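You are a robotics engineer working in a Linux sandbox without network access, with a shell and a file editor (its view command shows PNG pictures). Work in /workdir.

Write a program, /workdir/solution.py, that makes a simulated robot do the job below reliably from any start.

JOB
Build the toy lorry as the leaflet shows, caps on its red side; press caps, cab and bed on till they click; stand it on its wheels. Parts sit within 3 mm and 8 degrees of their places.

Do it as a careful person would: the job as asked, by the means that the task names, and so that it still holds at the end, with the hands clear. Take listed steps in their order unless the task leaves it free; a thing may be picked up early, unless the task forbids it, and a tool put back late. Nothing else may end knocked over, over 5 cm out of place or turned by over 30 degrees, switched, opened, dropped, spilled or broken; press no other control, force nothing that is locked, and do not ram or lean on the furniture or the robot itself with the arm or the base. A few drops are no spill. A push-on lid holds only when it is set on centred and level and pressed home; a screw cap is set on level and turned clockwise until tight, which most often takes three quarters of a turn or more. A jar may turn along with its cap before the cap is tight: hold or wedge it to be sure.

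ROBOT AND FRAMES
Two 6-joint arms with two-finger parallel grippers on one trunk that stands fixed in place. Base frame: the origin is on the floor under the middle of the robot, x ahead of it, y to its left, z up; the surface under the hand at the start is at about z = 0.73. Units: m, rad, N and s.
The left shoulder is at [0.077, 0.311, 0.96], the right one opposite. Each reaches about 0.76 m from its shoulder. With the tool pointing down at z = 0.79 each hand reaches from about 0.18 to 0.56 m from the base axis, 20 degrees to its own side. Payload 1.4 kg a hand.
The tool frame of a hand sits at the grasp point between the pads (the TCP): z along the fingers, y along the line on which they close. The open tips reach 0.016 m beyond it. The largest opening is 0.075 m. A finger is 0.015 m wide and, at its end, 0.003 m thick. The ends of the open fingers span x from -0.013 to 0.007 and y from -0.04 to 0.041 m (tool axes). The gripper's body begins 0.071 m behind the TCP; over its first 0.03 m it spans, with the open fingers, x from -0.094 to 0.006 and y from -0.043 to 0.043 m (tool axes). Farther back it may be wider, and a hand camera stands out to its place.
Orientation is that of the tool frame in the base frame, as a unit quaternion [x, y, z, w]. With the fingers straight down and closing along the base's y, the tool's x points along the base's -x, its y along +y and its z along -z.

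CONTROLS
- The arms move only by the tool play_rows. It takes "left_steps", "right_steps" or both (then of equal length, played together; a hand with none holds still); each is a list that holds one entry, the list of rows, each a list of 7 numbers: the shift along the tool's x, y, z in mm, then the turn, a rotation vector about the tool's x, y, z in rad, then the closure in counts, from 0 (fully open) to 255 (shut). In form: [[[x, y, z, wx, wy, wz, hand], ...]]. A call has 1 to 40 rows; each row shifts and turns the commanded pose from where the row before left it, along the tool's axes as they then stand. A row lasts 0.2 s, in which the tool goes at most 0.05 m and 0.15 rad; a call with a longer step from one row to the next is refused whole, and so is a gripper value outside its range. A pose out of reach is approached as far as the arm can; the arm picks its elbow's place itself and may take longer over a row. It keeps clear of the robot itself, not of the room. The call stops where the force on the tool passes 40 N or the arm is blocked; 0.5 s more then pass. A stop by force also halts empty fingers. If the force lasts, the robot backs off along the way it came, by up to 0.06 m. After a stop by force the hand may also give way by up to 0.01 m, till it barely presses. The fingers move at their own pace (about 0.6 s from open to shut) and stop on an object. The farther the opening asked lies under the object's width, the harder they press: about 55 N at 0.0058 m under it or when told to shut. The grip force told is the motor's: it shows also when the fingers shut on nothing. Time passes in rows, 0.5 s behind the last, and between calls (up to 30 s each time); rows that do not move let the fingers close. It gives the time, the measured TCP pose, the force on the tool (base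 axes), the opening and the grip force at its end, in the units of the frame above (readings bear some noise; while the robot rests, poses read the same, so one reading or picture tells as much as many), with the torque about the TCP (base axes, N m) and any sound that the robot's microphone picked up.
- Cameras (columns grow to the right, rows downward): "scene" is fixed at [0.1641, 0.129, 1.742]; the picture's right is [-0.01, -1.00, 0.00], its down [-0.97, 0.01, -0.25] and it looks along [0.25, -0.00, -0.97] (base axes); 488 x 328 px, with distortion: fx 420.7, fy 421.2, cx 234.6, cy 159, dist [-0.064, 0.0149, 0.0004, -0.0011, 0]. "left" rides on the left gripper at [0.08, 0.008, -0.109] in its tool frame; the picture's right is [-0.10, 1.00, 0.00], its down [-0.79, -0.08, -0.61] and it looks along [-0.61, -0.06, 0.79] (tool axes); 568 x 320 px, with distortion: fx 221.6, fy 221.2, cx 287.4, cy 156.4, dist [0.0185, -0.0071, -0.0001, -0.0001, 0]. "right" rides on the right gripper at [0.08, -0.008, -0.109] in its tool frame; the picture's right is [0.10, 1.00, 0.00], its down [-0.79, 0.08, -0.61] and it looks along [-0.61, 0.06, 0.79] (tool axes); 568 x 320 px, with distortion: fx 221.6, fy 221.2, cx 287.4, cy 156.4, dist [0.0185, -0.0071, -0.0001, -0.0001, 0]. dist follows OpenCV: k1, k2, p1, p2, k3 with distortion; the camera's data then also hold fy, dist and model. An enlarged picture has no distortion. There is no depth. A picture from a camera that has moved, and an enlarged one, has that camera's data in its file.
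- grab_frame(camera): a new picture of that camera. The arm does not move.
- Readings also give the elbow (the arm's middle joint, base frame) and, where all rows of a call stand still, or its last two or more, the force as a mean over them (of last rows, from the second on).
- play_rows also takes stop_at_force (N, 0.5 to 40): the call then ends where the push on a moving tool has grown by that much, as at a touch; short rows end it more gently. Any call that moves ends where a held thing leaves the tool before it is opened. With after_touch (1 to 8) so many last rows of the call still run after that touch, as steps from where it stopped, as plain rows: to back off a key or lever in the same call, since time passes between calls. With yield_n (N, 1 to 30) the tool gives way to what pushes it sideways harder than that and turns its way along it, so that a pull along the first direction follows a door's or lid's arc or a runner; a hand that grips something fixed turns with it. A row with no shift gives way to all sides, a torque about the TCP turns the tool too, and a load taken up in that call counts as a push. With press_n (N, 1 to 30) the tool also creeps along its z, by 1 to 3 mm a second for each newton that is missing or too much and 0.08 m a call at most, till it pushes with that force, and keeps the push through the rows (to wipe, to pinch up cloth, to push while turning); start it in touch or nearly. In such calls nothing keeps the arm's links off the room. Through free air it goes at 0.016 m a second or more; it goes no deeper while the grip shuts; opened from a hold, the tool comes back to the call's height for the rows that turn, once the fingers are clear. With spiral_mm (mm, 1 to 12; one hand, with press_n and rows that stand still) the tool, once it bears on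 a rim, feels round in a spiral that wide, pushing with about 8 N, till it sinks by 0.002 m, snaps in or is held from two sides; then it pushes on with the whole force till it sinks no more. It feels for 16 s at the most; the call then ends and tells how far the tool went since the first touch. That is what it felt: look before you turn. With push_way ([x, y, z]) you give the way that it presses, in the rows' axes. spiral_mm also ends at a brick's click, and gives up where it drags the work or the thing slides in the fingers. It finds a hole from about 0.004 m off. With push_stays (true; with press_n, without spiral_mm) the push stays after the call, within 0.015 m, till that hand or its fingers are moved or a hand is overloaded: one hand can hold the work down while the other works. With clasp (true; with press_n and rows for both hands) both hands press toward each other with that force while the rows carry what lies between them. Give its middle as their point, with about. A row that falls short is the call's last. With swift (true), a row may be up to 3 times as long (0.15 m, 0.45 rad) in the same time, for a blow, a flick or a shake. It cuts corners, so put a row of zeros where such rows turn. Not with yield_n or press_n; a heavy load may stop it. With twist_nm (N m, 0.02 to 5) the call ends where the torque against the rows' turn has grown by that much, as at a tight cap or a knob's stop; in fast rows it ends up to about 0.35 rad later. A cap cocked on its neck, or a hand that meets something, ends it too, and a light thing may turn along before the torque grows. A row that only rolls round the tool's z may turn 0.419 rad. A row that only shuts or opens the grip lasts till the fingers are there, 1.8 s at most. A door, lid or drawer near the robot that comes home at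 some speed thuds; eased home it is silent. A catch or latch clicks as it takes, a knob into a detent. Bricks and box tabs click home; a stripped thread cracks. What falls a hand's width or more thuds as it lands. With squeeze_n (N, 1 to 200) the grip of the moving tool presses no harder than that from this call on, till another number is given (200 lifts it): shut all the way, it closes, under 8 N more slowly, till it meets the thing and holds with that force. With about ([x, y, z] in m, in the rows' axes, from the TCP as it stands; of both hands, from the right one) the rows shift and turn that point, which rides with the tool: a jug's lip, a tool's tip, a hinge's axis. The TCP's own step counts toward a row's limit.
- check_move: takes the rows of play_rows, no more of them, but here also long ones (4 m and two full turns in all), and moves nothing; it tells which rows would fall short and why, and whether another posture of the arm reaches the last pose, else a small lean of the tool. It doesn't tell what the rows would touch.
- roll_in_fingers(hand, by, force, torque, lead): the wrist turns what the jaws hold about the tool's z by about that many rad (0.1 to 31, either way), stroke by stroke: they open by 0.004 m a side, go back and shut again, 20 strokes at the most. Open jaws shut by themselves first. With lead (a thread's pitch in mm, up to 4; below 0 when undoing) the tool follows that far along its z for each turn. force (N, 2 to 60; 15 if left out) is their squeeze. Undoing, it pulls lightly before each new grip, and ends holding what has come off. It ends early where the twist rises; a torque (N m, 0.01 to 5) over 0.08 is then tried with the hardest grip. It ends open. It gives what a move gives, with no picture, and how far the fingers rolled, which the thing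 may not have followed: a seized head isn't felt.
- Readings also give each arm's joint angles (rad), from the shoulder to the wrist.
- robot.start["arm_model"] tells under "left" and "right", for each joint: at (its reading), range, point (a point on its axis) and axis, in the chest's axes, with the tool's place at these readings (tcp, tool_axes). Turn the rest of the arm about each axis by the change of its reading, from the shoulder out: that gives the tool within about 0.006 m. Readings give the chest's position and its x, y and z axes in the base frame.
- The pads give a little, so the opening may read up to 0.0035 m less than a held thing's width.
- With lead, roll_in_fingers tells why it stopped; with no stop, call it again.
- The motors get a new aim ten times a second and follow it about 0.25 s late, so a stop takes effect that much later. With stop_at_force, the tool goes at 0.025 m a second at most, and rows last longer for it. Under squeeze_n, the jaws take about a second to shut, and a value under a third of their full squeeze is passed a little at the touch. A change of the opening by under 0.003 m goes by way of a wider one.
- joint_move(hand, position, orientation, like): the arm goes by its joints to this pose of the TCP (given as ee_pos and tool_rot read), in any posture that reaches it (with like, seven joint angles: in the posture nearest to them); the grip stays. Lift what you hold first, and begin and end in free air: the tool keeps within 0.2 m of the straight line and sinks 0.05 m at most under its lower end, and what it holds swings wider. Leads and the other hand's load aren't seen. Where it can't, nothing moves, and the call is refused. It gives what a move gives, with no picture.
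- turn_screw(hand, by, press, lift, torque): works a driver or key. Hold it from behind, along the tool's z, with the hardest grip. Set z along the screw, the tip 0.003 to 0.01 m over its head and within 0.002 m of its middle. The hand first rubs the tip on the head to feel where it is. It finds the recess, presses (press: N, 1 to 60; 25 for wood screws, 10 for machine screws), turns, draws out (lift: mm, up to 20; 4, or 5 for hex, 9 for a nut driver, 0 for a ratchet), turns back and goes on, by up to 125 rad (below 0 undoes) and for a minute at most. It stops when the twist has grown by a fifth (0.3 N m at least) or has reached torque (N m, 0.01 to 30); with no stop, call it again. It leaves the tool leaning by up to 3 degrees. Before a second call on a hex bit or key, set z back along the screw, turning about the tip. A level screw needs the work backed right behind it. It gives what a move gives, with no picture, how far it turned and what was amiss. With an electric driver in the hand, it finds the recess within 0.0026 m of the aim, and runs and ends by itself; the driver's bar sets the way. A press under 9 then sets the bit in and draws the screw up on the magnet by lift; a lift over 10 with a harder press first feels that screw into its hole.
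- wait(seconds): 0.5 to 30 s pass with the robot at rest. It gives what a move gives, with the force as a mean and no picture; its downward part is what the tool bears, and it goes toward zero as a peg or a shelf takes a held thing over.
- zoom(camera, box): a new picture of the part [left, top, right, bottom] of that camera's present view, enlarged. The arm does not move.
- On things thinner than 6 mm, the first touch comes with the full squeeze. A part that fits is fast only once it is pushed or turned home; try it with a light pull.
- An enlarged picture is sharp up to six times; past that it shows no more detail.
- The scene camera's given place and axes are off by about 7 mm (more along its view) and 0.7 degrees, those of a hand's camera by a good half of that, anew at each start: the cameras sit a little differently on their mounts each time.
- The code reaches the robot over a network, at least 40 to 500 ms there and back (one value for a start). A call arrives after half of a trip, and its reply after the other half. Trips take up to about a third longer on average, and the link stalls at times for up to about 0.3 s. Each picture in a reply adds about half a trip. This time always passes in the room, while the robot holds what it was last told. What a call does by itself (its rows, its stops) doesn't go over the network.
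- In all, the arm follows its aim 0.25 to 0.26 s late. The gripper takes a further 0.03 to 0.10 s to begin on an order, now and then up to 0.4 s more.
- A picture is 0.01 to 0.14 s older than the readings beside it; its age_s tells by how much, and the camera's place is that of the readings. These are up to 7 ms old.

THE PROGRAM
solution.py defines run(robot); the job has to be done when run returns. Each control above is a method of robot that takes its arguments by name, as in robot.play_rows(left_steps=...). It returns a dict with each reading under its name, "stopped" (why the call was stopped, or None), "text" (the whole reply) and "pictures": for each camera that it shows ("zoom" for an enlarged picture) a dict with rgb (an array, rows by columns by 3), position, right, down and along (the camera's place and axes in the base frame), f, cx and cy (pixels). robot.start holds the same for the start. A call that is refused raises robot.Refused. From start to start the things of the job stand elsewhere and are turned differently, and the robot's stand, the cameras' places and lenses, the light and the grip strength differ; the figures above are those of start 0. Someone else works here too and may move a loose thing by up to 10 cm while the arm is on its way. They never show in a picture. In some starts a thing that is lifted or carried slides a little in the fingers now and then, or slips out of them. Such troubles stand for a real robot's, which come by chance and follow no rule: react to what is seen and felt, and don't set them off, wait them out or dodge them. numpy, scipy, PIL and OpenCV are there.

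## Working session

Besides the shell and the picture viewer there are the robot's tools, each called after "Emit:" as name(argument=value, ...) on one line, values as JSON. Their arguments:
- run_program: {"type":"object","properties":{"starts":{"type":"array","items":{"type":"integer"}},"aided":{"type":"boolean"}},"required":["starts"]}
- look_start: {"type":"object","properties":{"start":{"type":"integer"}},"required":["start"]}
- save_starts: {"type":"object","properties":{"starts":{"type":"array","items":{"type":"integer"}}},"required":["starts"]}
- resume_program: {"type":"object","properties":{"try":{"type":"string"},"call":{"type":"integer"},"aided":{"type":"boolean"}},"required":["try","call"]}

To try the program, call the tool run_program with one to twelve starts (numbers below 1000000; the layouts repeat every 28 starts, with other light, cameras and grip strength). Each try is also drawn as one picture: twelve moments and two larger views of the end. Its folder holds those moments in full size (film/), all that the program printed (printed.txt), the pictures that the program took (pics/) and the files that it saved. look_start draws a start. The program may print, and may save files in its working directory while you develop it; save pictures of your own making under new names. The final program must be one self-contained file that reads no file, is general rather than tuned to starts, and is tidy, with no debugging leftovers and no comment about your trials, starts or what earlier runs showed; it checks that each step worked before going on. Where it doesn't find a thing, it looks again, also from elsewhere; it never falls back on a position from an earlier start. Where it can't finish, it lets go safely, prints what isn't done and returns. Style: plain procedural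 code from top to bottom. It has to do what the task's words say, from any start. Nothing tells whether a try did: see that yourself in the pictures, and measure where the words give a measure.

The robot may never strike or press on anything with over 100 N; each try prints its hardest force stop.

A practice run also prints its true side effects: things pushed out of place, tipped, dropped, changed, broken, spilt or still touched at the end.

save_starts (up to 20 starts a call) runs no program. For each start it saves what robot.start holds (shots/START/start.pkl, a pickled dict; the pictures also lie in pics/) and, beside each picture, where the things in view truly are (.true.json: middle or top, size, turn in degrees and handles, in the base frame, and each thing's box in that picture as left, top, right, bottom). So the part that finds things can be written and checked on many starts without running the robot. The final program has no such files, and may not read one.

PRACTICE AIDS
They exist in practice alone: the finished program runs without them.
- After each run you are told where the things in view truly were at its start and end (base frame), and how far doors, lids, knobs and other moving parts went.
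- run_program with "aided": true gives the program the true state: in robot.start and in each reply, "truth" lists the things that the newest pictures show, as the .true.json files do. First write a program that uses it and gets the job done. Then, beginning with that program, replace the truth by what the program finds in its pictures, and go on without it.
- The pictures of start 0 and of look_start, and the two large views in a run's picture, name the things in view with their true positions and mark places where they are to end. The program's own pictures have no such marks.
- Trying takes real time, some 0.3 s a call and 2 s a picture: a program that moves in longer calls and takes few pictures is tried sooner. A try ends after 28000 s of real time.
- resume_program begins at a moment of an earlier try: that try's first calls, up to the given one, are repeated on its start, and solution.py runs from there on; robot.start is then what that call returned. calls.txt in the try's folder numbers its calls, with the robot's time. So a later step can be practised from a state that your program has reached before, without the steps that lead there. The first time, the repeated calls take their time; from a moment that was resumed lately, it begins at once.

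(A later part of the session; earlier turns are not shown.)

```bash
cd /workdir && cat src/55_room.py src/60_looking.py
```

```text
# ---------------------------------------------------------------- keeping clear of things
# The arm and its load are spheres (x, y, z, radius); all else is boxes with rounded upright edges.

PARKED = np.array([0.6, 0.0, 1.6, 1.3, 0.0, 0.0])
LINK_RADII = np.array([48, 37, 37, 37, 42, 49, 50]) * MM
ROOM_TO_TRAVEL, ROOM_TO_WORK, ROOM_TO_TOUCH = 22 * MM, 12 * MM, 2.5 * MM


@functools.lru_cache(None)
def hand_spheres(opening_mm):
    depths, backs, thicknesses = np.array(FINGER[::-1]).T
    spheres = []
    for z in (14.6, 10, 5, 0, -6, -12, -19, -27, -36, -46, -58):
        back, r = np.interp(z, depths, backs), np.interp(z, depths, thicknesses) / 2
        spheres += [(x, side * (opening_mm / 2 + r), z, r) for side in (-1, 1)
                    for x in np.linspace(7 - r, back + r, 3 if z > 0 else 6)]
    spheres += [(x, y, -84, 15) for x in np.linspace(-82, -6, 6) for y in np.linspace(-32, 32, 5)]
    spheres += [(-44, 0, z, 38) for z in (-115, -140)] + [(89, y, -121, 15) for y in (-8, 8)]
    spheres += [(x, 0, -140 + 0.2 * x, 16) for x in (0, 20, 40, 60)]
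    return np.array(spheres) * MM


def load_spheres(w, thing, T):
    """Points on a thing, and on all that sits on it, were it at the pose T."""
    spheres = []
    for member in family(w, thing):
        for s in member.shapes:
            grid = itertools.product(*[np.linspace(-h, h, 2 + int(h / (10 * MM))) for h in s.half])
            points = s.points[::1 + len(s.points) // 24] if s.is_round else s.middle + np.array(list(grid))
            spheres += list(apply(T @ inverse(where(thing)) @ where(member), points))
    return np.pad(spheres, ((0, 0), (0, 1)))


def tool_spheres(w, arm):
    loads = [load_spheres(w, thing, thing.T) for thing in children(w, arm)]
    return np.vstack([hand_spheres(round(arm.opening / MM))] + loads)


def arm_spheres(arm, q, on_tool):
    _, elbow, end, wrist, tool = arm_chain(arm.hand, q)
    centres = np.r_[np.linspace(elbow, end, 6), [wrist[:3, 3]], apply(tool, on_tool[:, :3])] + arm.x[SHIFT]
    return np.c_[centres, np.r_[LINK_RADII, on_tool[:, 3]]]


def obstacles(w, arm, room, near=(), without=()):
    """All that the arm can hit and the room to leave around it; the things in `near` need hardly any."""
    skipped = [member for thing in children(w, arm) + list(without) for member in family(w, thing)]
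    touched = [member for thing in near if thing is not w.table for member in family(w, thing)]
    boxes = [(pose((0, 0, TABLE_Z - 1)), (2, 2, 1), 0, ROOM_TO_TOUCH if near else room)]
    for thing in w.things:
        needed = ROOM_TO_TOUCH if thing in touched else room + (15 * MM if thing.kind == "leaflet" else 0)
        boxes += [(where(thing) @ pose(s.middle), s.half, s.half[0] * s.is_round, needed)
                  for s in thing.shapes if s.is_solid and thing not in skipped]
    for other in w.arms.values():
        if other is not arm and not near:
            bulk = np.array([(-44, 0, -80, 85), (0, 0, -10, 45), (80, 0, -121, 35)]) * MM
            boxes += [(pose(s[:3]), s[[3, 3, 3]], s[3], room) for s in arm_spheres(other, true_joints(other), bulk)]
    poses, halves, corners, rooms = (np.array(column, float) for column in zip(*boxes))
    return Record(poses=poses, halves=halves[:, None], corners=corners[:, None], rooms=rooms)


def freedom(scene, spheres):
    """For each obstacle, the gap to the nearest sphere as a share of the room it should have."""
    out = abs((spheres[:, :3] - scene.poses[:, None, :3, 3]) @ scene.poses[:, :3, :3]) - scene.halves
    x, y, z = out[..., 0] + scene.corners, out[..., 1] + scene.corners, out[..., 2]
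    side = np.hypot(np.maximum(x, 0), np.maximum(y, 0)) + np.minimum(np.maximum(x, y), 0) - scene.corners
    gaps = np.hypot(np.maximum(side, 0), np.maximum(z, 0)) + np.minimum(np.maximum(side, z), 0)
    return (gaps - spheres[:, 3]).min(1) / scene.rooms


def ways_out(arm, q):
    """Lists of joint angles that lead from q up into free air."""
    T = tool_at(arm, q)
    inward = -turn_z(q[0])[:, 0]
    steps = [0.05 * UP, 0.1 * UP, 0.06 * UP + 0.05 * inward, -0.06 * T[:3, 2], 0.12 * UP + 0.1 * inward]
    raised = [np.clip(joints_toward(arm, shifted(T, step)), JOINT_LOW + 0.04, JOINT_HIGH - 0.04) for step in steps]
    tucked = np.r_[q[0], PARKED[1:3], np.clip(q[1:4].sum() - PARKED[1:3].sum(), -1.3, 1.3), q[4:]]
    return [[]] + [[r] for r in raised] + [[r, tucked] for r in raised[:4]]


def travel(w, arm, goal):
    """Takes the arm through free air to these true joint angles, by the shortest route that leaves room."""
    scene, on_tool, start = obstacles(w, arm, ROOM_TO_TRAVEL), tool_spheres(w, arm), true_joints(arm)
    ends = [(tool_at(arm, q)[:3, 3], freedom(scene, arm_spheres(arm, q, on_tool))) for q in (start, goal)]

    @functools.lru_cache(None)
    def lack(a, b):
        worst = 0
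        for q in between(arm.hand, np.array(a), np.array(b), 20 * MM):
            tool = tool_at(arm, q)[:3, 3]
            wanted = np.min([free - 0.1 + norm(tool - place) / 0.2 for place, free in ends], 0)
            worst = max(worst, (np.minimum(wanted, 1) - freedom(scene, arm_spheres(arm, q, on_tool))).max())
            if worst > 0.7:
                return np.inf
        return worst

    routes = [[start] + out + back[::-1] + [goal] for out in ways_out(arm, start) for back in ways_out(arm, goal)]
    _, route = cheapest([(norm(np.diff(route, axis=0)).sum(), route) for route in routes],
                        lambda route: 20 * max(lack(tuple(a), tuple(b)) for a, b in zip(route, route[1:])))
    if route is None:
        raise Setback(f"the {arm.hand} arm finds no free way")
    follow(w, arm, [reading_for(arm, q) for q in route[1:]])
    if arm.adrift:
        reset_aim(w, arm)


def cheapest(options, further):
    """The lowest total cost and its item, among (cost, item) pairs whose further cost takes time to work out."""
    best = (np.inf, None)
    for cost, item in sorted(options, key=lambda option: option[0]):
        if cost >= best[0]:
            break
        cost += further(item)
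        if cost < best[0]:
            best = (cost, item)
    return best


def park(w, arm):
    goal = PARKED * [OUTWARD[arm.hand], 1, 1, 1, 1, 1]
    if norm(true_joints(arm) - goal) > 0.2:
        travel(w, arm, goal)


# ---------------------------------------------------------------- finding things

PLAINEST_FIRST = ("wheel", "jig", "cab", "bed", "chassis", "axle", "cap", "spacer")


def picture_pose(shot):
    return pose(shot["position"], Rotation.from_matrix(np.c_[shot["right"], shot["down"], shot["along"]]).as_matrix())


def picture(w, arm, about=None):
    """A view from the arm's camera, enlarged on the given points."""
    size = np.array(arm.lens["rgb"].shape[1::-1], float)
    corner, span = np.zeros(2), size
    if about is not None:
        seen = apply(inverse(camera_pose(arm)), about)
        uv = seen[:, :2] / np.maximum(seen[:, 2:], 0.01) * arm.lens["f"] + (arm.lens["cx"], arm.lens["cy"])
        low, high = np.clip(uv.min(0), 0, size), np.clip(uv.max(0), 0, size)
        span = size * np.clip(max((high - low + 24) / size), 0.2, 1)
        corner = np.clip((low + high - span) / 2, 0, size - span)
    box = np.r_[corner, np.minimum(corner + span, size)].round(1).tolist()
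    reply = w.robot.zoom(camera=arm.hand, box=box)
    listen(w, reply)
    shot = reply["pictures"]["zoom"]
    note_joints(w, arm, joint_angles(arm.hand, picture_pose(shot) @ inverse(arm.mount)))
    return Record(arm=arm, q=arm.q, rgb=(shot["rgb"] * arm.gains).astype(np.float32), f=shot["f"],
                  centre=np.array([shot["cx"], shot["cy"]]) - 0.5, opening=arm.opening)


def balance_colours(w, arm, views):
    """Takes the camera's colour cast out of these views and all later ones: the table's middle is grey."""
    spots = np.array(list(itertools.product(np.arange(0.33, 0.58, 0.01), np.arange(-0.2, 0.2, 0.01), [TABLE_Z])))
    samples = []
    for view in views:
        note_joints(w, arm, view.q)
        uv = pixels(view, apply(inverse(camera_pose(arm)), spots))
        columns, rows = uv[in_view(view, uv, 4)].astype(int).T
        samples += list(view.rgb[rows, columns][~covered_by(view, [])[rows, columns]] + 1)
    gains = 1 / np.median(samples / np.mean(samples, 1, keepdims=True), 0)
    arm.gains = arm.gains * gains
    for view in views:
        view.rgb *= gains


def best_fit(w, view, thing, starts, reach=None):
    """The best of the fits from several starting poses, fitted once more."""
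    fits = [found for found in (fit(w, view, thing, start, reach) for start in starts) if found]
    return fit(w, view, thing, max(fits, key=lambda found: found.merit).pose, 4) if fits else None


def find_fingertips(w, view):
    """Learns from a view of the open fingers how the camera sits on the hand."""
    tips = add_thing(w, "fingertips", view.arm, np.eye(4), spread(0.3, 0.2))
    tips.shapes = [finger_slab(slices, side, view.opening, tone)
                   for side in (-1, 1) for slices, tone in ((FINGER[:3], "dark"), (FINGER[2:5], None))]
    along = camera_pose(view.arm)[:3, 2]
    found = best_fit(w, view, tips, [shifted(where(tips), depth * MM * along) for depth in range(-21, 22, 7)], 45)
    good = found is not None and found.support > 0.7
    if good:
        accept(w, tips, found)
    drop_thing(w, tips)
    return good


def colour_masks(view):
    rgb = cv2.GaussianBlur(view.rgb, (0, 0), 0.6)
    red, yellow, level = tone_of("red", rgb), tone_of("yellow", rgb), rgb.mean(2)
    around = cv2.medianBlur(np.clip(level, 0, 255).astype(np.uint8), 41)
    wood = (red > 0.045) & (yellow > 0.02) & (yellow < 0.3)
    pale = cv2.blur(yellow - red, (3, 3)) > 0.04
    return {"wheel": yellow > 0.3, "cab": red + yellow < -0.14, "bed": yellow > 0.3, "chassis": wood & pale,
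            "jig": wood & ~pale & (red < 0.22), "cap": red > 0.22, "spacer": (level < 0.62 * around) & (red < 0.12)}


def hull_in_picture(view, points):
    return cv2.convexHull(pixels(view, points).astype(np.float32))


def covered_by(view, things):
    """The pixels that these things and the hand itself take up."""
    mask = np.zeros(view.rgb.shape[:2], np.uint8)
    to_camera = inverse(camera_pose(view.arm))
    for T, shapes in [(where(view.arm), gripper_shapes(view.opening))] + [(where(t), t.shapes) for t in things]:
        for points in (apply(to_camera @ T, s.points) for s in shapes):
            if points[:, 2].min() > 0.005:
                cv2.fillConvexPoly(mask, np.rint(hull_in_picture(view, points)).astype(np.int32), 1)
    return cv2.dilate(mask, np.ones((5, 5))) > 0


def resting(kind, R):
    """The pose on the table, with its middle over the origin, of a part that is turned by R."""
    points = np.vstack([s.points for s in SHAPES[kind] if s.tone]) @ R.T
    return pose(np.r_[-(points.max(0) + points.min(0))[:2] / 2, -points[:, 2].min()], R)


def coloured_points(kind):
    """The corners of that part of a thing which shows in its colour mask."""
    return np.vstack([s.points for s in SHAPES[kind][kind == "wheel":] if s.tone])


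def guesses(view, kind, blob, rests):
    """Poses at which a part of this kind would look like the blob (a convex hull in the picture), best first."""
    to_camera, area = inverse(camera_pose(view.arm)), cv2.contourArea(blob)
    points, found = coloured_points(kind), []

    def under_middle(hull, level):
        m = cv2.moments(hull)
        return on_level(view, (m["m10"] / m["m00"], m["m01"] / m["m00"]), level) * (1, 1, 0)

    for rest in (shifted(rest, TABLE_Z * UP) for rest in rests):
        level = apply(rest, points)[:, 2].mean()
        middle = under_middle(blob, level)
        for yaw in [0] if kind in ROUND and abs(rest[2, 2]) > 0.9 else np.arange(0, 360, 10) * DEG:
            T = pose(middle, turn_z(yaw)) @ rest
            if apply(to_camera @ T, points)[:, 2].min() < 0.02:
                break
            hull = hull_in_picture(view, apply(to_camera @ T, points))
            if not 0.3 < area / cv2.contourArea(hull) < 3:
                break
            T = shifted(T, middle - under_middle(hull, level))
            hull = hull_in_picture(view, apply(to_camera @ T, points))
            shared = cv2.intersectConvexConvex(hull, blob)[0]
            found.append((shared / (area + cv2.contourArea(hull) - shared), T))
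    return [T for overlap, T in sorted(found, key=lambda guess: -guess[0]) if overlap > 0.5]


def blobs(w, view, mask, farthest):
    """Convex hulls of the patches in the mask that may be something on the open table."""
    to_camera = inverse(camera_pose(view.arm))
    screens = [s.planes @ inverse(to_camera @ where(t)) for t in w.things if t.kind in ("stand", "leaflet")
               for s in t.shapes if s.planes is not None]
    grey = abs(tone_of("wood", view.rgb)) < 0.07
    for contour in cv2.findContours(mask.astype(np.uint8), cv2.RETR_EXTERNAL, cv2.CHAIN_APPROX_SIMPLE)[0]:
        corners = contour.reshape(-1, 1, 2) + np.array([(-0.5, 0), (0.5, 0), (0, -0.5), (0, 0.5)])
        hull = cv2.convexHull(corners.reshape(-1, 2).astype(np.float32))
        x, y, wide, high = cv2.boundingRect(contour)
        place = on_level(view, [(x + wide / 2, y + high / 2)], TABLE_Z)
        sight = place[0] - camera_pose(view.arm)[:3, 3]
        if (7 < cv2.contourArea(hull) < 1.8 * mask[y:y + high, x:x + wide].sum()
                and place[0, 0] > 0.1 and norm(place[0, :2]) < farthest and -sight[2] > 0.3 * norm(sight)
                and grey[max(y - 8, 0):y + high + 8, max(x - 8, 0):x + wide + 8].mean() > 0.15
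                and not any(crossed(apply(to_camera, place), planes)[0] for planes in screens)):
            yield hull


def is_good(found, support=0.65):
    return found is not None and found.support > support and found.surprise < 5


def measure(w, view, thing):
    """Fits a known thing where it should be. True if it is there."""
    found = fit(w, view, thing)
    if found is None or (found.share < 0.3 and (thing.kind not in ("chassis", "axle") or found.count < 16)):
        return False
    if not is_good(found):
        found = fit(w, view, thing, found.pose, 5) or found
    is_held, is_small = thing.parent.kind == "arm", thing.kind in ("spacer", "cap")
    if thing.kind == "chassis" and thing.parent.kind != "jig" and 0.5 < found.support < 0.93:
        found = after_shove(w, view, thing, found)
    if is_held and (found.support < (0.55 if is_small else 0.85) or found.surprise > 3):
        found = after_slide(w, view, thing, found, 2 if is_small else 10)
    elif found.support > 0.8 and found.surprise > 4:
        found = after_nudge(w, view, thing, found)
    if thing.kind in ("cab", "chassis") and thing.parent is w.table and not children(w, thing):
        found = facing_right_way(w, view, thing, found)
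    if not is_good(found, 0.55 if is_held else 0.65):
        return False
    accept(w, thing, found)
    return True


def after_shove(w, view, thing, found):
    """Tries whether a long thing is farther off along its length than a fit reaches, and gives the fit that holds."""
    before = w.P.copy()
    loosen(w, thing, spread((25, 0, 0), 0), thing.T[:3, :3])
    shoved = best_fit(w, view, thing, [found.pose @ pose((x * MM, 0, 0)) for x in range(-42, 43, 7)], 10)
    if is_good(shoved, max(found.support + 0.05, 0.8)) and shoved.agreeing > found.agreeing + 5:
        return shoved
    w.P = before
    return found


def after_slide(w, view, thing, found, degrees):
    """Tries whether a held thing has slid in the fingers, and gives the fit that holds."""
    before = w.P.copy()
    loosen(w, thing, spread((4, 0.3, 4), (1, degrees, 1)))
    slid = best_fit(w, view, thing, [where(thing) @ pose(R=turn_y(a * degrees * DEG)) for a in (0, -0.8, 0.8)])
    if is_good(slid) and (found.surprise > 3 or slid.support > found.support + 0.1):
        return slid
    w.P = before
    return found


def after_nudge(w, view, thing, found):
    """Tries whether a thing that shows beside its place was nudged, or the arm is off; gives the fit that holds."""
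    before, rows, base = w.P.copy(), view.arm.rows[PASSING], base_of(w, thing)
    w.P[rows, rows] += (2 * PASSING_SPREAD)**2
    if base.kind != "jig" and base.parent is w.table:
        loosen(w, base, lying_spread(base.kind, base.T) / 10)
    again = fit(w, view, thing, found.pose, 4)
    if is_good(again, 0.8):
        return again
    w.P = before
    return found


def stripe_seen(view, T):
    """Above zero where the red stripe shows on a chassis at the pose T, below zero where it should but doesn't."""
    M = inverse(camera_pose(view.arm)) @ T
    points = apply(M, [(x, -CHASSIS_WIDTH / 2, AXLE_HEIGHT) for x in np.linspace(-35 * MM, 35 * MM, 15)])
    high = 12 * MM * view.f * (M[:3, 1] @ points[7]) / norm(points[7])**2
    if high < 2.5 or points[:, 2].min() < 0.01:
        return 0
    uv = pixels(view, points)
    rgb = colours(view, uv[None])[0]
    return np.sign(tone_of("red", rgb) - 0.2)[in_view(view, uv, 2) & (tone_of("wood", rgb) > 0.12)].sum()


def facing_right_way(w, view, thing, found):
    """Weighs which end is the front, turns the thing round if it is the other one, and gives the fit that holds."""
    half_turn = pose(R=turn_z(np.pi))
    thing.T = thing.T @ half_turn
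    other = fit(w, view, thing, found.pose @ half_turn, 5)
    if other and (is_good(found) or is_good(other)):
        stripe = stripe_seen(view, found.pose) - stripe_seen(view, other.pose)
        thing.direction += found.merit - other.merit if thing.kind == "cab" else stripe
    if thing.direction < 0:
        thing.direction = -thing.direction
        return other
    thing.T = thing.T @ half_turn
    return found


def share_in_view(w, view, thing):
    return outline(view, thing, inverse(camera_pose(view.arm)) @ where(thing), solids_in_view(w, view, thing))[3]


def is_gone(w, view, thing, mask):
    """Whether the thing's place is in plain view and shows hardly any of its colour."""
    if share_in_view(w, view, thing) < 0.7:
        return False
    M = inverse(camera_pose(view.arm)) @ where(thing)
    hull = hull_in_picture(view, apply(M, coloured_points(thing.kind)))
    place = cv2.fillConvexPoly(np.zeros(mask.shape, np.uint8), np.rint(hull).astype(np.int32), 1)
    near = cv2.dilate(place, np.ones((7, 7))) > 0
    return place.sum() > 25 and mask[near].sum() < 0.2 * place.sum()


def take_in(w, view, kind, starts, unseen):
    """Fits a part to a blob: a known one that may be there, or else a new one. Gives the thing, or None."""
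    on_table = inverse(where(w.table)) @ starts[0]
    thing = add_thing(w, kind, w.table, on_table, lying_spread(kind, on_table))
    found = best_fit(w, view, thing, starts, 8)
    if found is not None:
        thing.T = nudged(thing.T, difference(found.pose, where(thing)) * (lying_spread(kind, on_table) > 10 * MM))
        found = fit(w, view, thing, found.pose, 4)
    if not is_good(found, 0.72) or found.share < 0.6 or (kind == "spacer" and found.contrast < 0.55):
        drop_thing(w, thing)
        return None
    thing.shapes = []
    for known in [other for other in loose(w, kind) if other in unseen]:
        apart = norm(found.pose[:2, 3] - where(known)[:2, 3])
        again = fit(w, view, known, pose(found.pose[:3, 3], where(known)[:3, :3]), 8) if apart < 0.06 else None
        if is_good(again):
            accept(w, known, again)
            drop_thing(w, thing)
            return known
        if apart < WIDTH[kind] and not children(w, known):
            thing.seen = known.seen
            drop_thing(w, known)
    thing.shapes = SHAPES[kind]
    found = fit(w, view, thing, found.pose, 4) or found
    accept(w, thing, found)
    return thing


def measure_all(w, view):
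    """Measures the known things in a view, the held and the plainest first, and gives those that are there."""
    note_joints(w, view.arm, view.q)
    things = [thing for kind in PLAINEST_FIRST for thing in w.things if thing.kind == kind]
    return [thing for thing in sorted(things, key=lambda t: t.parent is not view.arm) if measure(w, view, thing)]


def notice(w, view, kinds=PARTS, farthest=0.92):
    """Measures the known things in a view and takes in the parts that no known thing explains."""
    seen = measure_all(w, view)
    unseen = [t for t in children(w, w.table) if t.kind in PLAINEST_FIRST and t not in seen and not children(w, t)]
    masks = colour_masks(view)
    for kind in kinds:
        present = [t for t in w.things if t.kind in PLAINEST_FIRST and t not in unseen]
        for blob in blobs(w, view, masks[kind] & ~covered_by(view, present), farthest):
            starts = guesses(view, kind, blob, w.rests[kind])[:4]
            thing = starts and take_in(w, view, kind, starts, unseen)
            unseen = [other for other in unseen if other is not thing]
    for thing in unseen:
        if thing.kind in PARTS and thing in loose(w, thing.kind) and is_gone(w, view, thing, masks[thing.kind]):
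            thing.missed += 1
            if thing.missed >= min(thing.seen, 2):
                w.last_seen[thing.kind] = spot_under(thing)
                drop_thing(w, thing)


def find_leaflet(w, views):
    """The leaflet stands behind the jig: tries its light sheet at all places there."""
    edges = [(x, 0, 0, 1) for x in range(-200, 201, 25)] + [(side * 210, y, -side, 0) for side in (-1, 1)
                                                           for y in range(20, 200, 25)]
    pairs = np.array([[(x + k * dx, y + k * dy, 0) for k in (9, -9)] for x, y, dx, dy in edges]) * MM
    behind = where(w.jig) @ pose(R=turn_z(0 if where(w.jig)[:2, 1] @ where(w.jig)[:2, 3] > 0 else np.pi))
    places = [behind @ pose((x * MM, y * MM, 0), turn_z(yaw * DEG) @ turn_x(LEAFLET_SLOPE))
              for x in range(-240, 241, 15) for y in range(40, 280, 8) for yaw in range(-15, 16, 3)]
    points = np.array([apply(T, pairs) for T in places], np.float32)
    score = np.zeros(len(places))
    for view in views:
        note_joints(w, view.arm, view.q)
        light = np.where(covered_by(view, []), np.nan, tone_of("light", view.rgb)).astype(np.float32)
        seen = apply(inverse(camera_pose(view.arm)).astype(np.float32), points).reshape(len(places), -1, 3)
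        uv = np.where(seen[..., 2:] > 0.02, pixels(view, seen), -9).astype(np.float32)
        level = cv2.remap(light, uv, None, cv2.INTER_NEAREST, borderValue=np.nan)
        score += np.nansum(np.clip(level[:, ::2] - level[:, 1::2], -0.15, 0.15), 1)
    add_thing(w, "leaflet", w.table, inverse(where(w.table)) @ places[score.argmax()], spread(0, 0))


def read_survey(w, views):
    """Finds the big parts first, which shows where the jig and the leaflet are, and then all the rest."""
    for view in views:
        notice(w, view, ("wheel", "cab", "bed", "chassis", "jig"), farthest=0.75)
    jigs = sorted(loose(w, "jig"), key=lambda thing: thing.seen)
    if not jigs:
        return False
    w.jig = jigs.pop()
    for thing in jigs:
        drop_thing(w, thing)
    w.axles = [add_thing(w, "axle", w.jig, pose((x, 0, JIG_TOP)), spread((0.3, 0.3, 0.1), (0.2, 0.2, 0)))
               for x in (-AXLE_X, AXLE_X)]
    find_leaflet(w, views)
    for view in views:
        notice(w, view)
    return True
```

```bash
cd /workdir && cat src/65_survey.py src/70_planning.py
```

```text
# ---------------------------------------------------------------- looking round

NEAR_LOOK, FAR_LOOK = (0.1, 1.8, 1.42), (0.55, 1.15, 1.42)
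FIRST_LOOKS = [(12, NEAR_LOOK, 0), (-22, NEAR_LOOK, 0)] + [(swing, FAR_LOOK, 0) for swing in (-55, -28, -2, 24)]
FURTHER_LOOKS = [(swing, FAR_LOOK, roll) for swing in (-42, -15, 12) for roll in (-80, 80)] + [
    (swing, NEAR_LOOK, roll) for swing in (-45, 0, 40) for roll in (-70, 70)]


def look_posture(arm, look):
    swing, reach, roll = look
    return np.r_[swing * DEG * OUTWARD[arm.hand], reach, 0, roll * DEG]


def call_on(w, arm):
    """Parks the other arm, so that this one has the table to itself."""
    for other in w.arms.values():
        if other is not arm:
            park(w, other)
    w.busy = arm


def look_from(w, arm, look):
    call_on(w, arm)
    set_opening(w, arm, 0)
    travel(w, arm, look_posture(arm, look))


def looks_toward(w, point):
    """All looks of both arms, those first that have this point well in view above the fingers."""
    def off_middle(option):
        arm, look = option
        seen = apply(inverse(tool_pose(arm.hand, look_posture(arm, look)) @ arm.mount), point)
        return norm(seen[:2] + (0, 0.35 * seen[2])) + 0.3 * abs(seen[2] - 0.25) + 0.05 * (arm is not w.busy)

    return sorted(itertools.product(w.arms.values(), FIRST_LOOKS + FURTHER_LOOKS), key=off_middle)


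def surroundings(points, margin):
    return np.vstack([points + step for step in np.r_[np.eye(3), -np.eye(3)] * margin])


def look_for(w, thing):
    """Whether the thing shows plainly where it should be, seen from where the hand is or else from elsewhere."""
    for option in [None] + looks_toward(w, where(thing)[:3, 3])[:4]:
        if option:
            look_from(w, *option)
        view = picture(w, w.busy, surroundings(corners_of(thing, where(thing)), play_of(w, thing)))
        if (thing.kind == "chassis" or share_in_view(w, view, thing) > 0.55) and thing in measure_all(w, view):
            return True
    return False


def is_sure(thing):
    """One glimpse may be of a shadow; of the cab and the chassis it also has to be sure which end is the front."""
    return thing.seen > 2 and (thing.kind not in ("cab", "chassis") or thing.direction > 12)


def is_as_expected(w, view):
    """Where several known things are in view, at least one of them shows in its place."""
    due = [thing for thing in w.things if thing.seen > 2 and share_in_view(w, view, thing) > 0.6]
    return len(due) < 2 or any(is_good(fit(w, view, thing), 0.8) for thing in due)


def look_round(w, arm, about=None):
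    """Takes in what is in view, and looks closely at parts that have hardly been seen so far."""
    for _ in range(8):
        view = picture(w, arm, about)
        if is_as_expected(w, view):
            break
    notice(w, view)
    for thing in [thing for kind in PARTS for thing in loose(w, kind) if thing.seen < 3]:
        if share_in_view(w, view, thing) > 0.5:
            thing.seen += 1
            if not measure(w, picture(w, arm, corners_of(thing, where(thing))), thing):
                drop_thing(w, thing)


def search(w, kind, count):
    """Looks over the table until so many parts of the kind are sure: first where one was seen, and round the jig."""
    for thing in loose(w, kind):
        if not is_sure(thing):
            w.last_seen[kind] = spot_under(thing)
    square = np.array([(x, y, 0) for x in (-0.1, 0.1) for y in (-0.1, 0.1)])
    for arm, look in looks_toward(w, w.last_seen.setdefault(kind, spot_under(w.jig))):
        for spot in (None, w.last_seen[kind], spot_under(w.jig)):
            if sum(map(is_sure, loose(w, kind))) >= count:
                return
            if spot is None:
                look_from(w, arm, look)
            look_round(w, arm, None if spot is None else square + spot)


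def find(w, kind):
    search(w, kind, 1)
    if not loose(w, kind):
        raise Setback(f"no {kind} is to be seen")
    return [thing for thing in loose(w, kind) if is_sure(thing)] or loose(w, kind)


def learn_camera(w, arm):
    """Finds the camera's seat from a look at the open fingers."""
    tips = np.array([(7, y, z) for y in (-55, 55) for z in (24, -30)]) * MM
    set_opening(w, arm, FULL_OPENING)
    for look in FIRST_LOOKS:
        travel(w, arm, look_posture(arm, look))
        if find_fingertips(w, picture(w, arm, apply(where(arm), tips))):
            return
    raise Setback(f"the {arm.hand} camera does not show the fingers")


def survey(w):
    """Looks over the whole table with both hands and finds the jig and the parts."""
    views = []
    for thing in children(w, w.table):
        drop_thing(w, thing)
    for arm in w.arms.values():
        call_on(w, arm)
        learn_camera(w, arm)
    for looks in (FIRST_LOOKS, FURTHER_LOOKS):
        for arm in sorted(w.arms.values(), key=lambda arm: arm is not w.busy):
            for look in looks:
                look_from(w, arm, look)
                views.append(picture(w, arm))
            balance_colours(w, arm, [view for view in views if view.arm is arm])
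        if read_survey(w, views):
            kit = [thing for thing in children(w, w.table) if thing.seen > 2]
            w.bench = ConvexHull(np.vstack([corners_of(thing, where(thing)) for thing in kit])[:, :2]).equations
            if not all(axle.seen or look_for(w, axle) for axle in w.axles):
                raise Setback("the jig shows without its axles")
            return
    raise Setback("the jig is not to be seen")


# ---------------------------------------------------------------- choosing a grip and a posture
# A place lists the poses on its parent at which a part may end, each with a cost. From `rise` above
# them the part is clear of the axle or the pegs; it may be let go up to `slide` above them.

FINGER_ENDS = np.array([(7, 0, 16), (-4.9, 0, 16), (-9, 0, 7)]) * MM
BEST_UP = leaning((0, 0, 0), 0, 15 * DEG)[2, :3]
RELEASE_OPENING = 10 * MM
LOOK_HEIGHT, LONGEST_SLIDE = 35 * MM, 42 * MM
CAMERA_ON_TOOL = np.array([80, 0, -109]) * MM
DIPS = [(pose(R=turn_x(angle * DEG)), angle**2 / 5) for angle in (0, -3.5, 3.5, -7, 7)]
MAKESHIFT, FAILED, HIDDEN, DETOUR, EASY, HARD = 8, 6, 25, 8, 25, 45


@functools.lru_cache(None)
def turns(kind):
    """The turns about its own z that leave a part looking the same."""
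    step = 15 if kind in ROUND else 180 if kind == "bed" else 360
    return [pose(R=turn_z(angle * DEG)) for angle in range(0, 360, step)]


@functools.lru_cache(None)
def symmetries(kind):
    over = pose((0, 0, HEIGHT[kind]), turn_x(np.pi))
    return turns(kind) + [turn @ over for turn in turns(kind) if kind in ("wheel", "spacer")]


def pinches(kind):
    """Frames on a part along whose y the fingers can close, each with the width there and a cost."""
    width, across, upright = WIDTH[kind] / MM, turn_z(np.pi / 2), np.eye(3)
    if kind in ROUND:
        listed = [((0, 0, 7), upright, width, 0), ((5.5, 0, 11), upright, width, MAKESHIFT)]
    elif kind == "chassis":
        listed = [((x, 0, 11), upright, width, abs(x) / 9) for x in (0, -15, 15, -60, 60)]
    elif kind == "cab":
        listed = [((0, 0, 27), upright, width, 0), ((0, 0, 20), across, 60, 3)]
        listed += [(at, upright, width, MAKESHIFT) for at in ((-24, 0, 42), (24, 0, 22))]
    else:
        listed = [((x, 0, 21), upright, width, abs(x) / 6) for x in (0, -36, 36)]
        listed += [((x, 25, 26), upright, 4, MAKESHIFT) for x in (-30, 0, 30)]
        listed += [((48, y, 26), across, 4, MAKESHIFT) for y in (-6, 6)]
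    return [(pose(np.multiply(at, MM), R), width * MM, cost) for at, R, width, cost in listed]


def skews(kind, width):
    """Small turns of the hand that the part follows as the fingers shut, each with a cost."""
    tilt, twist = min(20 * DEG, 8 * MM / width), (5 if kind in ROUND else 12) * DEG
    return [(pose(R=turn_z(b * twist) @ turn_x(a * tilt)), 2 * abs(a) + 2 * abs(b) * (kind not in ROUND))
            for a in (0, -1, 1) for b in (0, -1, 1)]


def grips(thing, makeshift):
    """Ways to hold a thing as it lies: the tool's pose on it before the fingers shut (entry) and after (T).

    The makeshift ones, near an edge or askew, serve to fetch a part that lies where it is hard to reach."""
    up, found = where(thing)[2, :3].round(), []
    floor = (corners_of(thing, np.eye(4)) @ up).min() + (3.5 if thing.kind == "cap" else 2.5) * MM
    leans = [*range(-180, 180, 5 if makeshift or abs(up[1]) > 0.9 else 10), 45, 52, 53.5, 58]
    for (frame, width, cost), side, lean in itertools.product(pinches(thing.kind), (0, np.pi), leans):
        opening = wide_enough(width, (13 if makeshift else 18) * MM)
        ends = np.vstack([FINGER_ENDS + (0, y, 0) for y in (-opening / 2, opening / 2)])
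        square = frame @ leaning((0, 0, 0), side, lean * DEG) @ pose(-PINCH)
        from_side = thing.kind == "chassis" and abs(square[:3, 1] @ up) > 0.9 and abs(np.cos(lean * DEG)) > 0.4
        if (square[:3, 2] @ up < -0.45 or from_side) and (makeshift or cost < MAKESHIFT):
            for skew, extra in DIPS if from_side else skews(thing.kind, width)[:None if makeshift else 1]:
                turn = frame @ skew @ inverse(frame)
                entry = turn @ square
                if not from_side:
                    entry = shifted(entry, max(floor - (apply(entry, ends) @ up).min(), 0) * up)
                if entry[:3, 2] @ up < 0.01:
                    found.append(Record(entry=entry, T=inverse(turn) @ entry, width=width, opening=opening,
                                        cost=cost + extra + makeshift * MAKESHIFT / 2))
    return found


def is_level(T):
    return T[2, 2] > -0.3


def way_out(T, rise):
    """Two steps from the tool pose T: one that draws the fingers clear, and one to where the hand can look from."""
    if is_level(T):
        return np.array([-27 * MM * T[:3, 2], -33 * MM * T[:3, 2] + 80 * MM * UP])
    return np.outer([rise, rise + LOOK_HEIGHT], UP)


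def height_of(thing):
    return np.ptp(corners_of(thing, where(thing))[:, 2])


def joint_room(q):
    return np.minimum(q - JOINT_LOW, JOINT_HIGH - q) - [0, 0, 0, 0, 0.12, 0]


def strain(arm, q):
    """A cost that grows as a joint gives far or nears its end; endless beyond."""
    room = joint_room(q - arm.x[OFFSET])
    if room.min() < 0.03:
        return np.inf
    bend = give(arm, q)
    room = np.minimum(room, joint_room(q + bend))
    return np.inf if room.min() < 0.03 else np.sum(0.12 / room) + 20 * bend @ bend


def crowding(scene, arm, q, on_tool):
    """A cost that grows as the arm comes near things; endless where it would touch them."""
    free = freedom(scene, arm_spheres(arm, q, on_tool))
    return np.inf if free.min() < 0.1 else np.sum(2 * np.maximum(1 - free, 0) / free**2)


def hiding(scene, T, point):
    """A cost that grows as things come between this point and the camera of a hand at T."""
    cone = np.linspace((*point, 2 * MM), (*apply(T, CAMERA_ON_TOOL), 12 * MM), 24)
    return HIDDEN * np.clip(-(freedom(scene, cone[3:]) * scene.rooms).min() / (12 * MM), 0, 1)


def ill_luck(arm, T):
    """A cost for tool poses like those at which an attempt has failed."""
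    return FAILED * sum(np.exp(-norm(difference(T, other) / spread(30, 15))**2) for other in arm.failed)


def best_stance(arm, scene, on_tool, options, rise, slide=None, watched=None):
    """The cheapest of these (cost, tool pose, item) to come in to. A part that is put has a slide."""
    def path_cost(stance):
        heights = np.linspace(stance.low, rise, 2 + int((rise - stance.low) / (25 * MM)))
        steps = list(np.outer([*heights, rise + LOOK_HEIGHT], UP))
        if is_level(stance.T):
            steps = steps[:1 if slide is None else None] + list(steps[0] + way_out(stance.T, rise))
        worst = 0
        for q in (joints_toward(arm, shifted(stance.T, step)) for step in steps):
            if worst < np.inf:
                worst = max(worst, crowding(scene, arm, q, on_tool) + strain(arm, q) / 2)
        if worst == np.inf or watched is None:
            return worst
        return worst + np.mean([hiding(scene, shifted(stance.T, step), watched) for step in steps[:-1]])

    stances = []
    for cost, T, item in options:
        cost += 8 * norm(T[2, :3] - BEST_UP)**2 + strain(arm, joints_at(arm, shifted(T, rise * UP))) / 4
        if cost == np.inf:
            continue
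        cost += ill_luck(arm, T)
        for low in np.arange(0, (slide or 0) + MM, 6 * MM):
            lowest = strain(arm, joints_at(arm, shifted(T, low * UP)))
            stances.append((cost + low / (15 * MM) + lowest / 4, Record(T=T, item=item, low=low)))
    return cheapest(stances, path_cost)


def wide_enough(width, spare):
    return min(width + spare, FULL_OPENING)


def plan_pick(arm, thing, grip, scene):
    """The cost of taking the thing with this grip, and the stance, whose item is the thing's turn that suits best."""
    T, corners = where(thing), corners_of(thing, where(thing))
    options = [(0, T @ turn @ grip.entry, turn) for turn in symmetries(thing.kind)
               if T[2, :3] @ turn[:3, :3] @ T[2, :3] > 0.97]
    top = None if is_level(T @ grip.entry) else (*corners.mean(0)[:2], corners[:, 2].max())
    return best_stance(arm, scene, hand_spheres(round(grip.opening / MM)), options, height_of(thing), watched=top)


def plan_put(arm, place, grip, scene, slack=0):
    """The cost of bringing a part held with this grip to the place, and the stance, whose item is its pose there."""
    frame = where(place.parent)
    on_tool = hand_spheres(round(wide_enough(grip.width, RELEASE_OPENING) / MM))
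    options = [(cost, frame @ T @ grip.T, T) for cost, T in place.poses]
    return best_stance(arm, scene, on_tool, options, place.rise, place.slide + slack)


def scene_at(w, arm, thing, without=()):
    return obstacles(w, arm, ROOM_TO_WORK, [base_of(w, thing)], without)


def ways_to_take(w, thing, makeshift, without=()):
    """Each arm with each grip on the thing that it can come in to, and what that costs."""
    found = []
    for arm in w.arms.values():
        scene = scene_at(w, arm, thing, without)
        for grip in grips(thing, makeshift):
            cost = grip.cost + 0.7 * (arm is not w.busy)
            found.append((cost + plan_pick(arm, thing, grip, scene)[0], (arm, grip)))
    return [way for way in found if way[0] < np.inf]


def plan_move(w, thing, place, without=(), ways=None):
    """The cheapest way for one arm to take the thing to the place, as if the things in `without` were gone."""
    scenes = {arm: obstacles(w, arm, ROOM_TO_WORK, [base_of(w, place.parent)], [thing, *without])
              for arm in w.arms.values()}
    ways = ways_to_take(w, thing, False, without) if ways is None else ways
    cost, way = cheapest(ways, lambda way: plan_put(way[0], place, way[1], scenes[way[0]])[0])
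    arm, grip = way or (None, None)
    return Record(cost=cost, thing=thing, place=place, arm=arm, grip=grip)


# ---------------------------------------------------------------- the places of the parts

MIDDLE = (0.38, 0)
STOPS = (MIDDLE, (0.38, 0.22), (0.38, -0.22))
REACH, SWEEP, SWEEP_GAP = 0.69, 60 * MM, 10 * MM


def place_on_axle(kind, axle, height):
    rise = AXLE_LENGTH - height
    return Record(kind=kind, parent=axle, poses=[(0, pose((0, 0, height)) @ turn) for turn in turns(kind)],
                  rise=rise, slide=np.clip(rise - 25 * MM, 0, LONGEST_SLIDE), clicks=kind == "cap")


def place_for_chassis(jig, height):
    red_side_up = pose((0, -AXLE_HEIGHT, JIG_TOP + height + CHASSIS_WIDTH / 2), turn_x(-np.pi / 2))
    return Record(kind="chassis", parent=jig, poses=[(0, pose(R=turn_z(a)) @ red_side_up) for a in (0, np.pi)],
                  rise=AXLE_LENGTH - height, slide=LONGEST_SLIDE, clicks=False)


def place_on_deck(kind, chassis):
    poses = [(0, pose((ON_DECK_X[kind], 0, CHASSIS_DECK)) @ turn) for turn in turns(kind)]
    return Record(kind=kind, parent=chassis, poses=poses, rise=PEG_LENGTH, slide=0, clicks=True)


def place_on_table(w, thing, spots):
    poses = [(cost, T @ turn) for cost, T in spots if cost < np.inf for turn in turns(thing.kind)]
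    return Record(kind=thing.kind, parent=w.table, poses=poses, rise=10 * MM, slide=0, clicks=False)


def distance_from_arms(spot):
    return min(norm((spot - base)[:2]) for base in BASE.values())


def sweep_from(T, spot):
    """The sideways shift with which the chassis at the pose T sweeps a part at this spot along."""
    return SWEEP * T[:3, 1] * np.sign(T[:3, 1] @ (spot - T[:3, 3]))


def place_for_sweeping(w, chassis, thing):
    """Poses beside a far part from which an end of the chassis can sweep it toward an arm."""
    scene, spot, poses = obstacles(w, w.busy, ROOM_TO_WORK, [thing], [chassis, thing]), spot_under(thing), []
    beside = (CHASSIS_WIDTH + WIDTH[thing.kind]) / 2 + SWEEP_GAP
    for heading, x, y in itertools.product(range(0, 360, 10), (-65 * MM, 65 * MM), (-beside, beside)):
        T = pose(spot, turn_z(heading * DEG)) @ pose((x, y, 2 * MM))
        way = sweep_from(T, spot)
        gain = distance_from_arms(spot) - distance_from_arms(spot + way)
        swept = np.vstack([load_spheres(w, part, shifted(start, share * way))
                           for part, start in ((chassis, T), (thing, where(thing))) for share in (0, 0.5, 1)])
        if gain > SWEEP / 4 and freedom(scene, swept)[1:].min() > 0.5:
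            poses.append((400 * (SWEEP - gain), inverse(where(thing)) @ T))
    return Record(kind="chassis", parent=thing, poses=poses, rise=20 * MM, slide=0, clicks=False)


def free_spots(w, thing, rests, around):
    """For each rest and turn, the best free pose near the point `around` on the part of the table where the kit lay."""
    scene = obstacles(w, w.busy, 70 * MM, [w.table], [thing])
    points, found = load_spheres(w, thing, np.eye(4))[:, :3], []
    grid = [(20 * norm(np.subtract(spot, around)), spot)
            for spot in itertools.product(np.arange(0.2, 0.7, 0.025), np.arange(-0.4, 0.41, 0.025))]
    for rest in rests:
        for yaw in range(0, 360, 360 if thing.kind in ROUND and abs(rest[2, 2]) > 0.9 else 30):
            T = pose(R=turn_z(yaw * DEG)) @ rest

            def lack_of_room(spot):
                spheres = np.pad(apply(T, points) + (*spot, TABLE_Z), ((0, 0), (0, 1)))
                if (spheres[:, :2] @ w.bench[:, :2].T + w.bench[:, 2]).max() > 10 * MM:
                    return np.inf
                free = freedom(scene, spheres)[1:].min()
                return 12 * max(1 - free, 0)**2 if free > 0.15 else np.inf

            cost, spot = cheapest(grid, lack_of_room)
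            if spot is not None:
                found.append((cost, shifted(T, (*spot, 0))))
    return found


# ---------------------------------------------------------------- choosing the next move


def cost_of(move):
    return move.cost


def least_cost(ways):
    return min([cost for cost, _ in ways], default=np.inf)


def plan_stop(w, thing, rests, later, without=()):
    """The cheapest move of the thing to a free spot on the table; later() gives the cost of what is to follow."""
    moves, now = [], (thing.parent, thing.T)
    ways = ways_to_take(w, thing, False, without)
    if least_cost(ways) > EASY / 2 and not children(w, thing):
        ways += ways_to_take(w, thing, True, without)
    for around in STOPS:
        spots = []
        for cost, T in free_spots(w, thing, rests, around):
            thing.parent, thing.T = w.table, T
            spots.append((cost + later(), T))
            thing.parent, thing.T = now
        moves.append(plan_move(w, thing, place_on_table(w, thing, spots), without, ways))
        if moves[-1].cost < least_cost(ways) + EASY:
            break
    return min(moves, key=cost_of)


def plan_route(w, things, place, without):
    """The first move on the cheapest route of one of these things to the place: straight, or by way of the table."""
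    options = [(20 * norm(spot_under(thing) - spot_under(place.parent)), thing) for thing in things]
    straight = functools.lru_cache(None)(lambda thing: plan_move(w, thing, place, without))
    best = straight(cheapest(options, lambda thing: straight(thing).cost)[1] or things[0])
    for _, thing in sorted(options, key=lambda option: option[0]):
        if best.cost > (EASY if best.place is place else HARD):
            stop = plan_stop(w, thing, w.rests[thing.kind][:1],
                             lambda: DETOUR + plan_move(w, thing, place, without).cost, without)
            best = min(best, stop, key=cost_of)
    return best


def cost_when_built(w, thing):
    """What it would cost to take the thing with the whole stack on the jig."""
    stack = add_thing(w, "stack", w.jig, np.eye(4), spread(0, 0))
    cost = least_cost(ways_to_take(w, thing, False))
    drop_thing(w, stack)
    return cost


def next_move(w, things, plan):
    """The move that plan(without) gives; where other loose parts are in its way, one that clears a part away."""
    move = plan([])
    others = [thing for kind in PARTS for thing in loose(w, kind) if thing not in things and not children(w, thing)]
    if move.cost < HARD or not others:
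        return move
    wanted = plan(others)

    def cost_with(other):
        without = [thing for thing in others if thing is not other]
        taking = plan_pick(wanted.arm, wanted.thing, wanted.grip, scene_at(w, wanted.arm, wanted.thing, without))[0]
        return plan_move(w, wanted.thing, wanted.place, without, [(taking, (wanted.arm, wanted.grip))]).cost

    if wanted.cost + 2 * DETOUR < move.cost:
        blocker = max(others, key=cost_with)
        aside = plan_stop(w, blocker, w.rests[blocker.kind][:1], lambda: cost_with(blocker) - wanted.cost)
        return aside if aside.cost < np.inf else move
    return move
```

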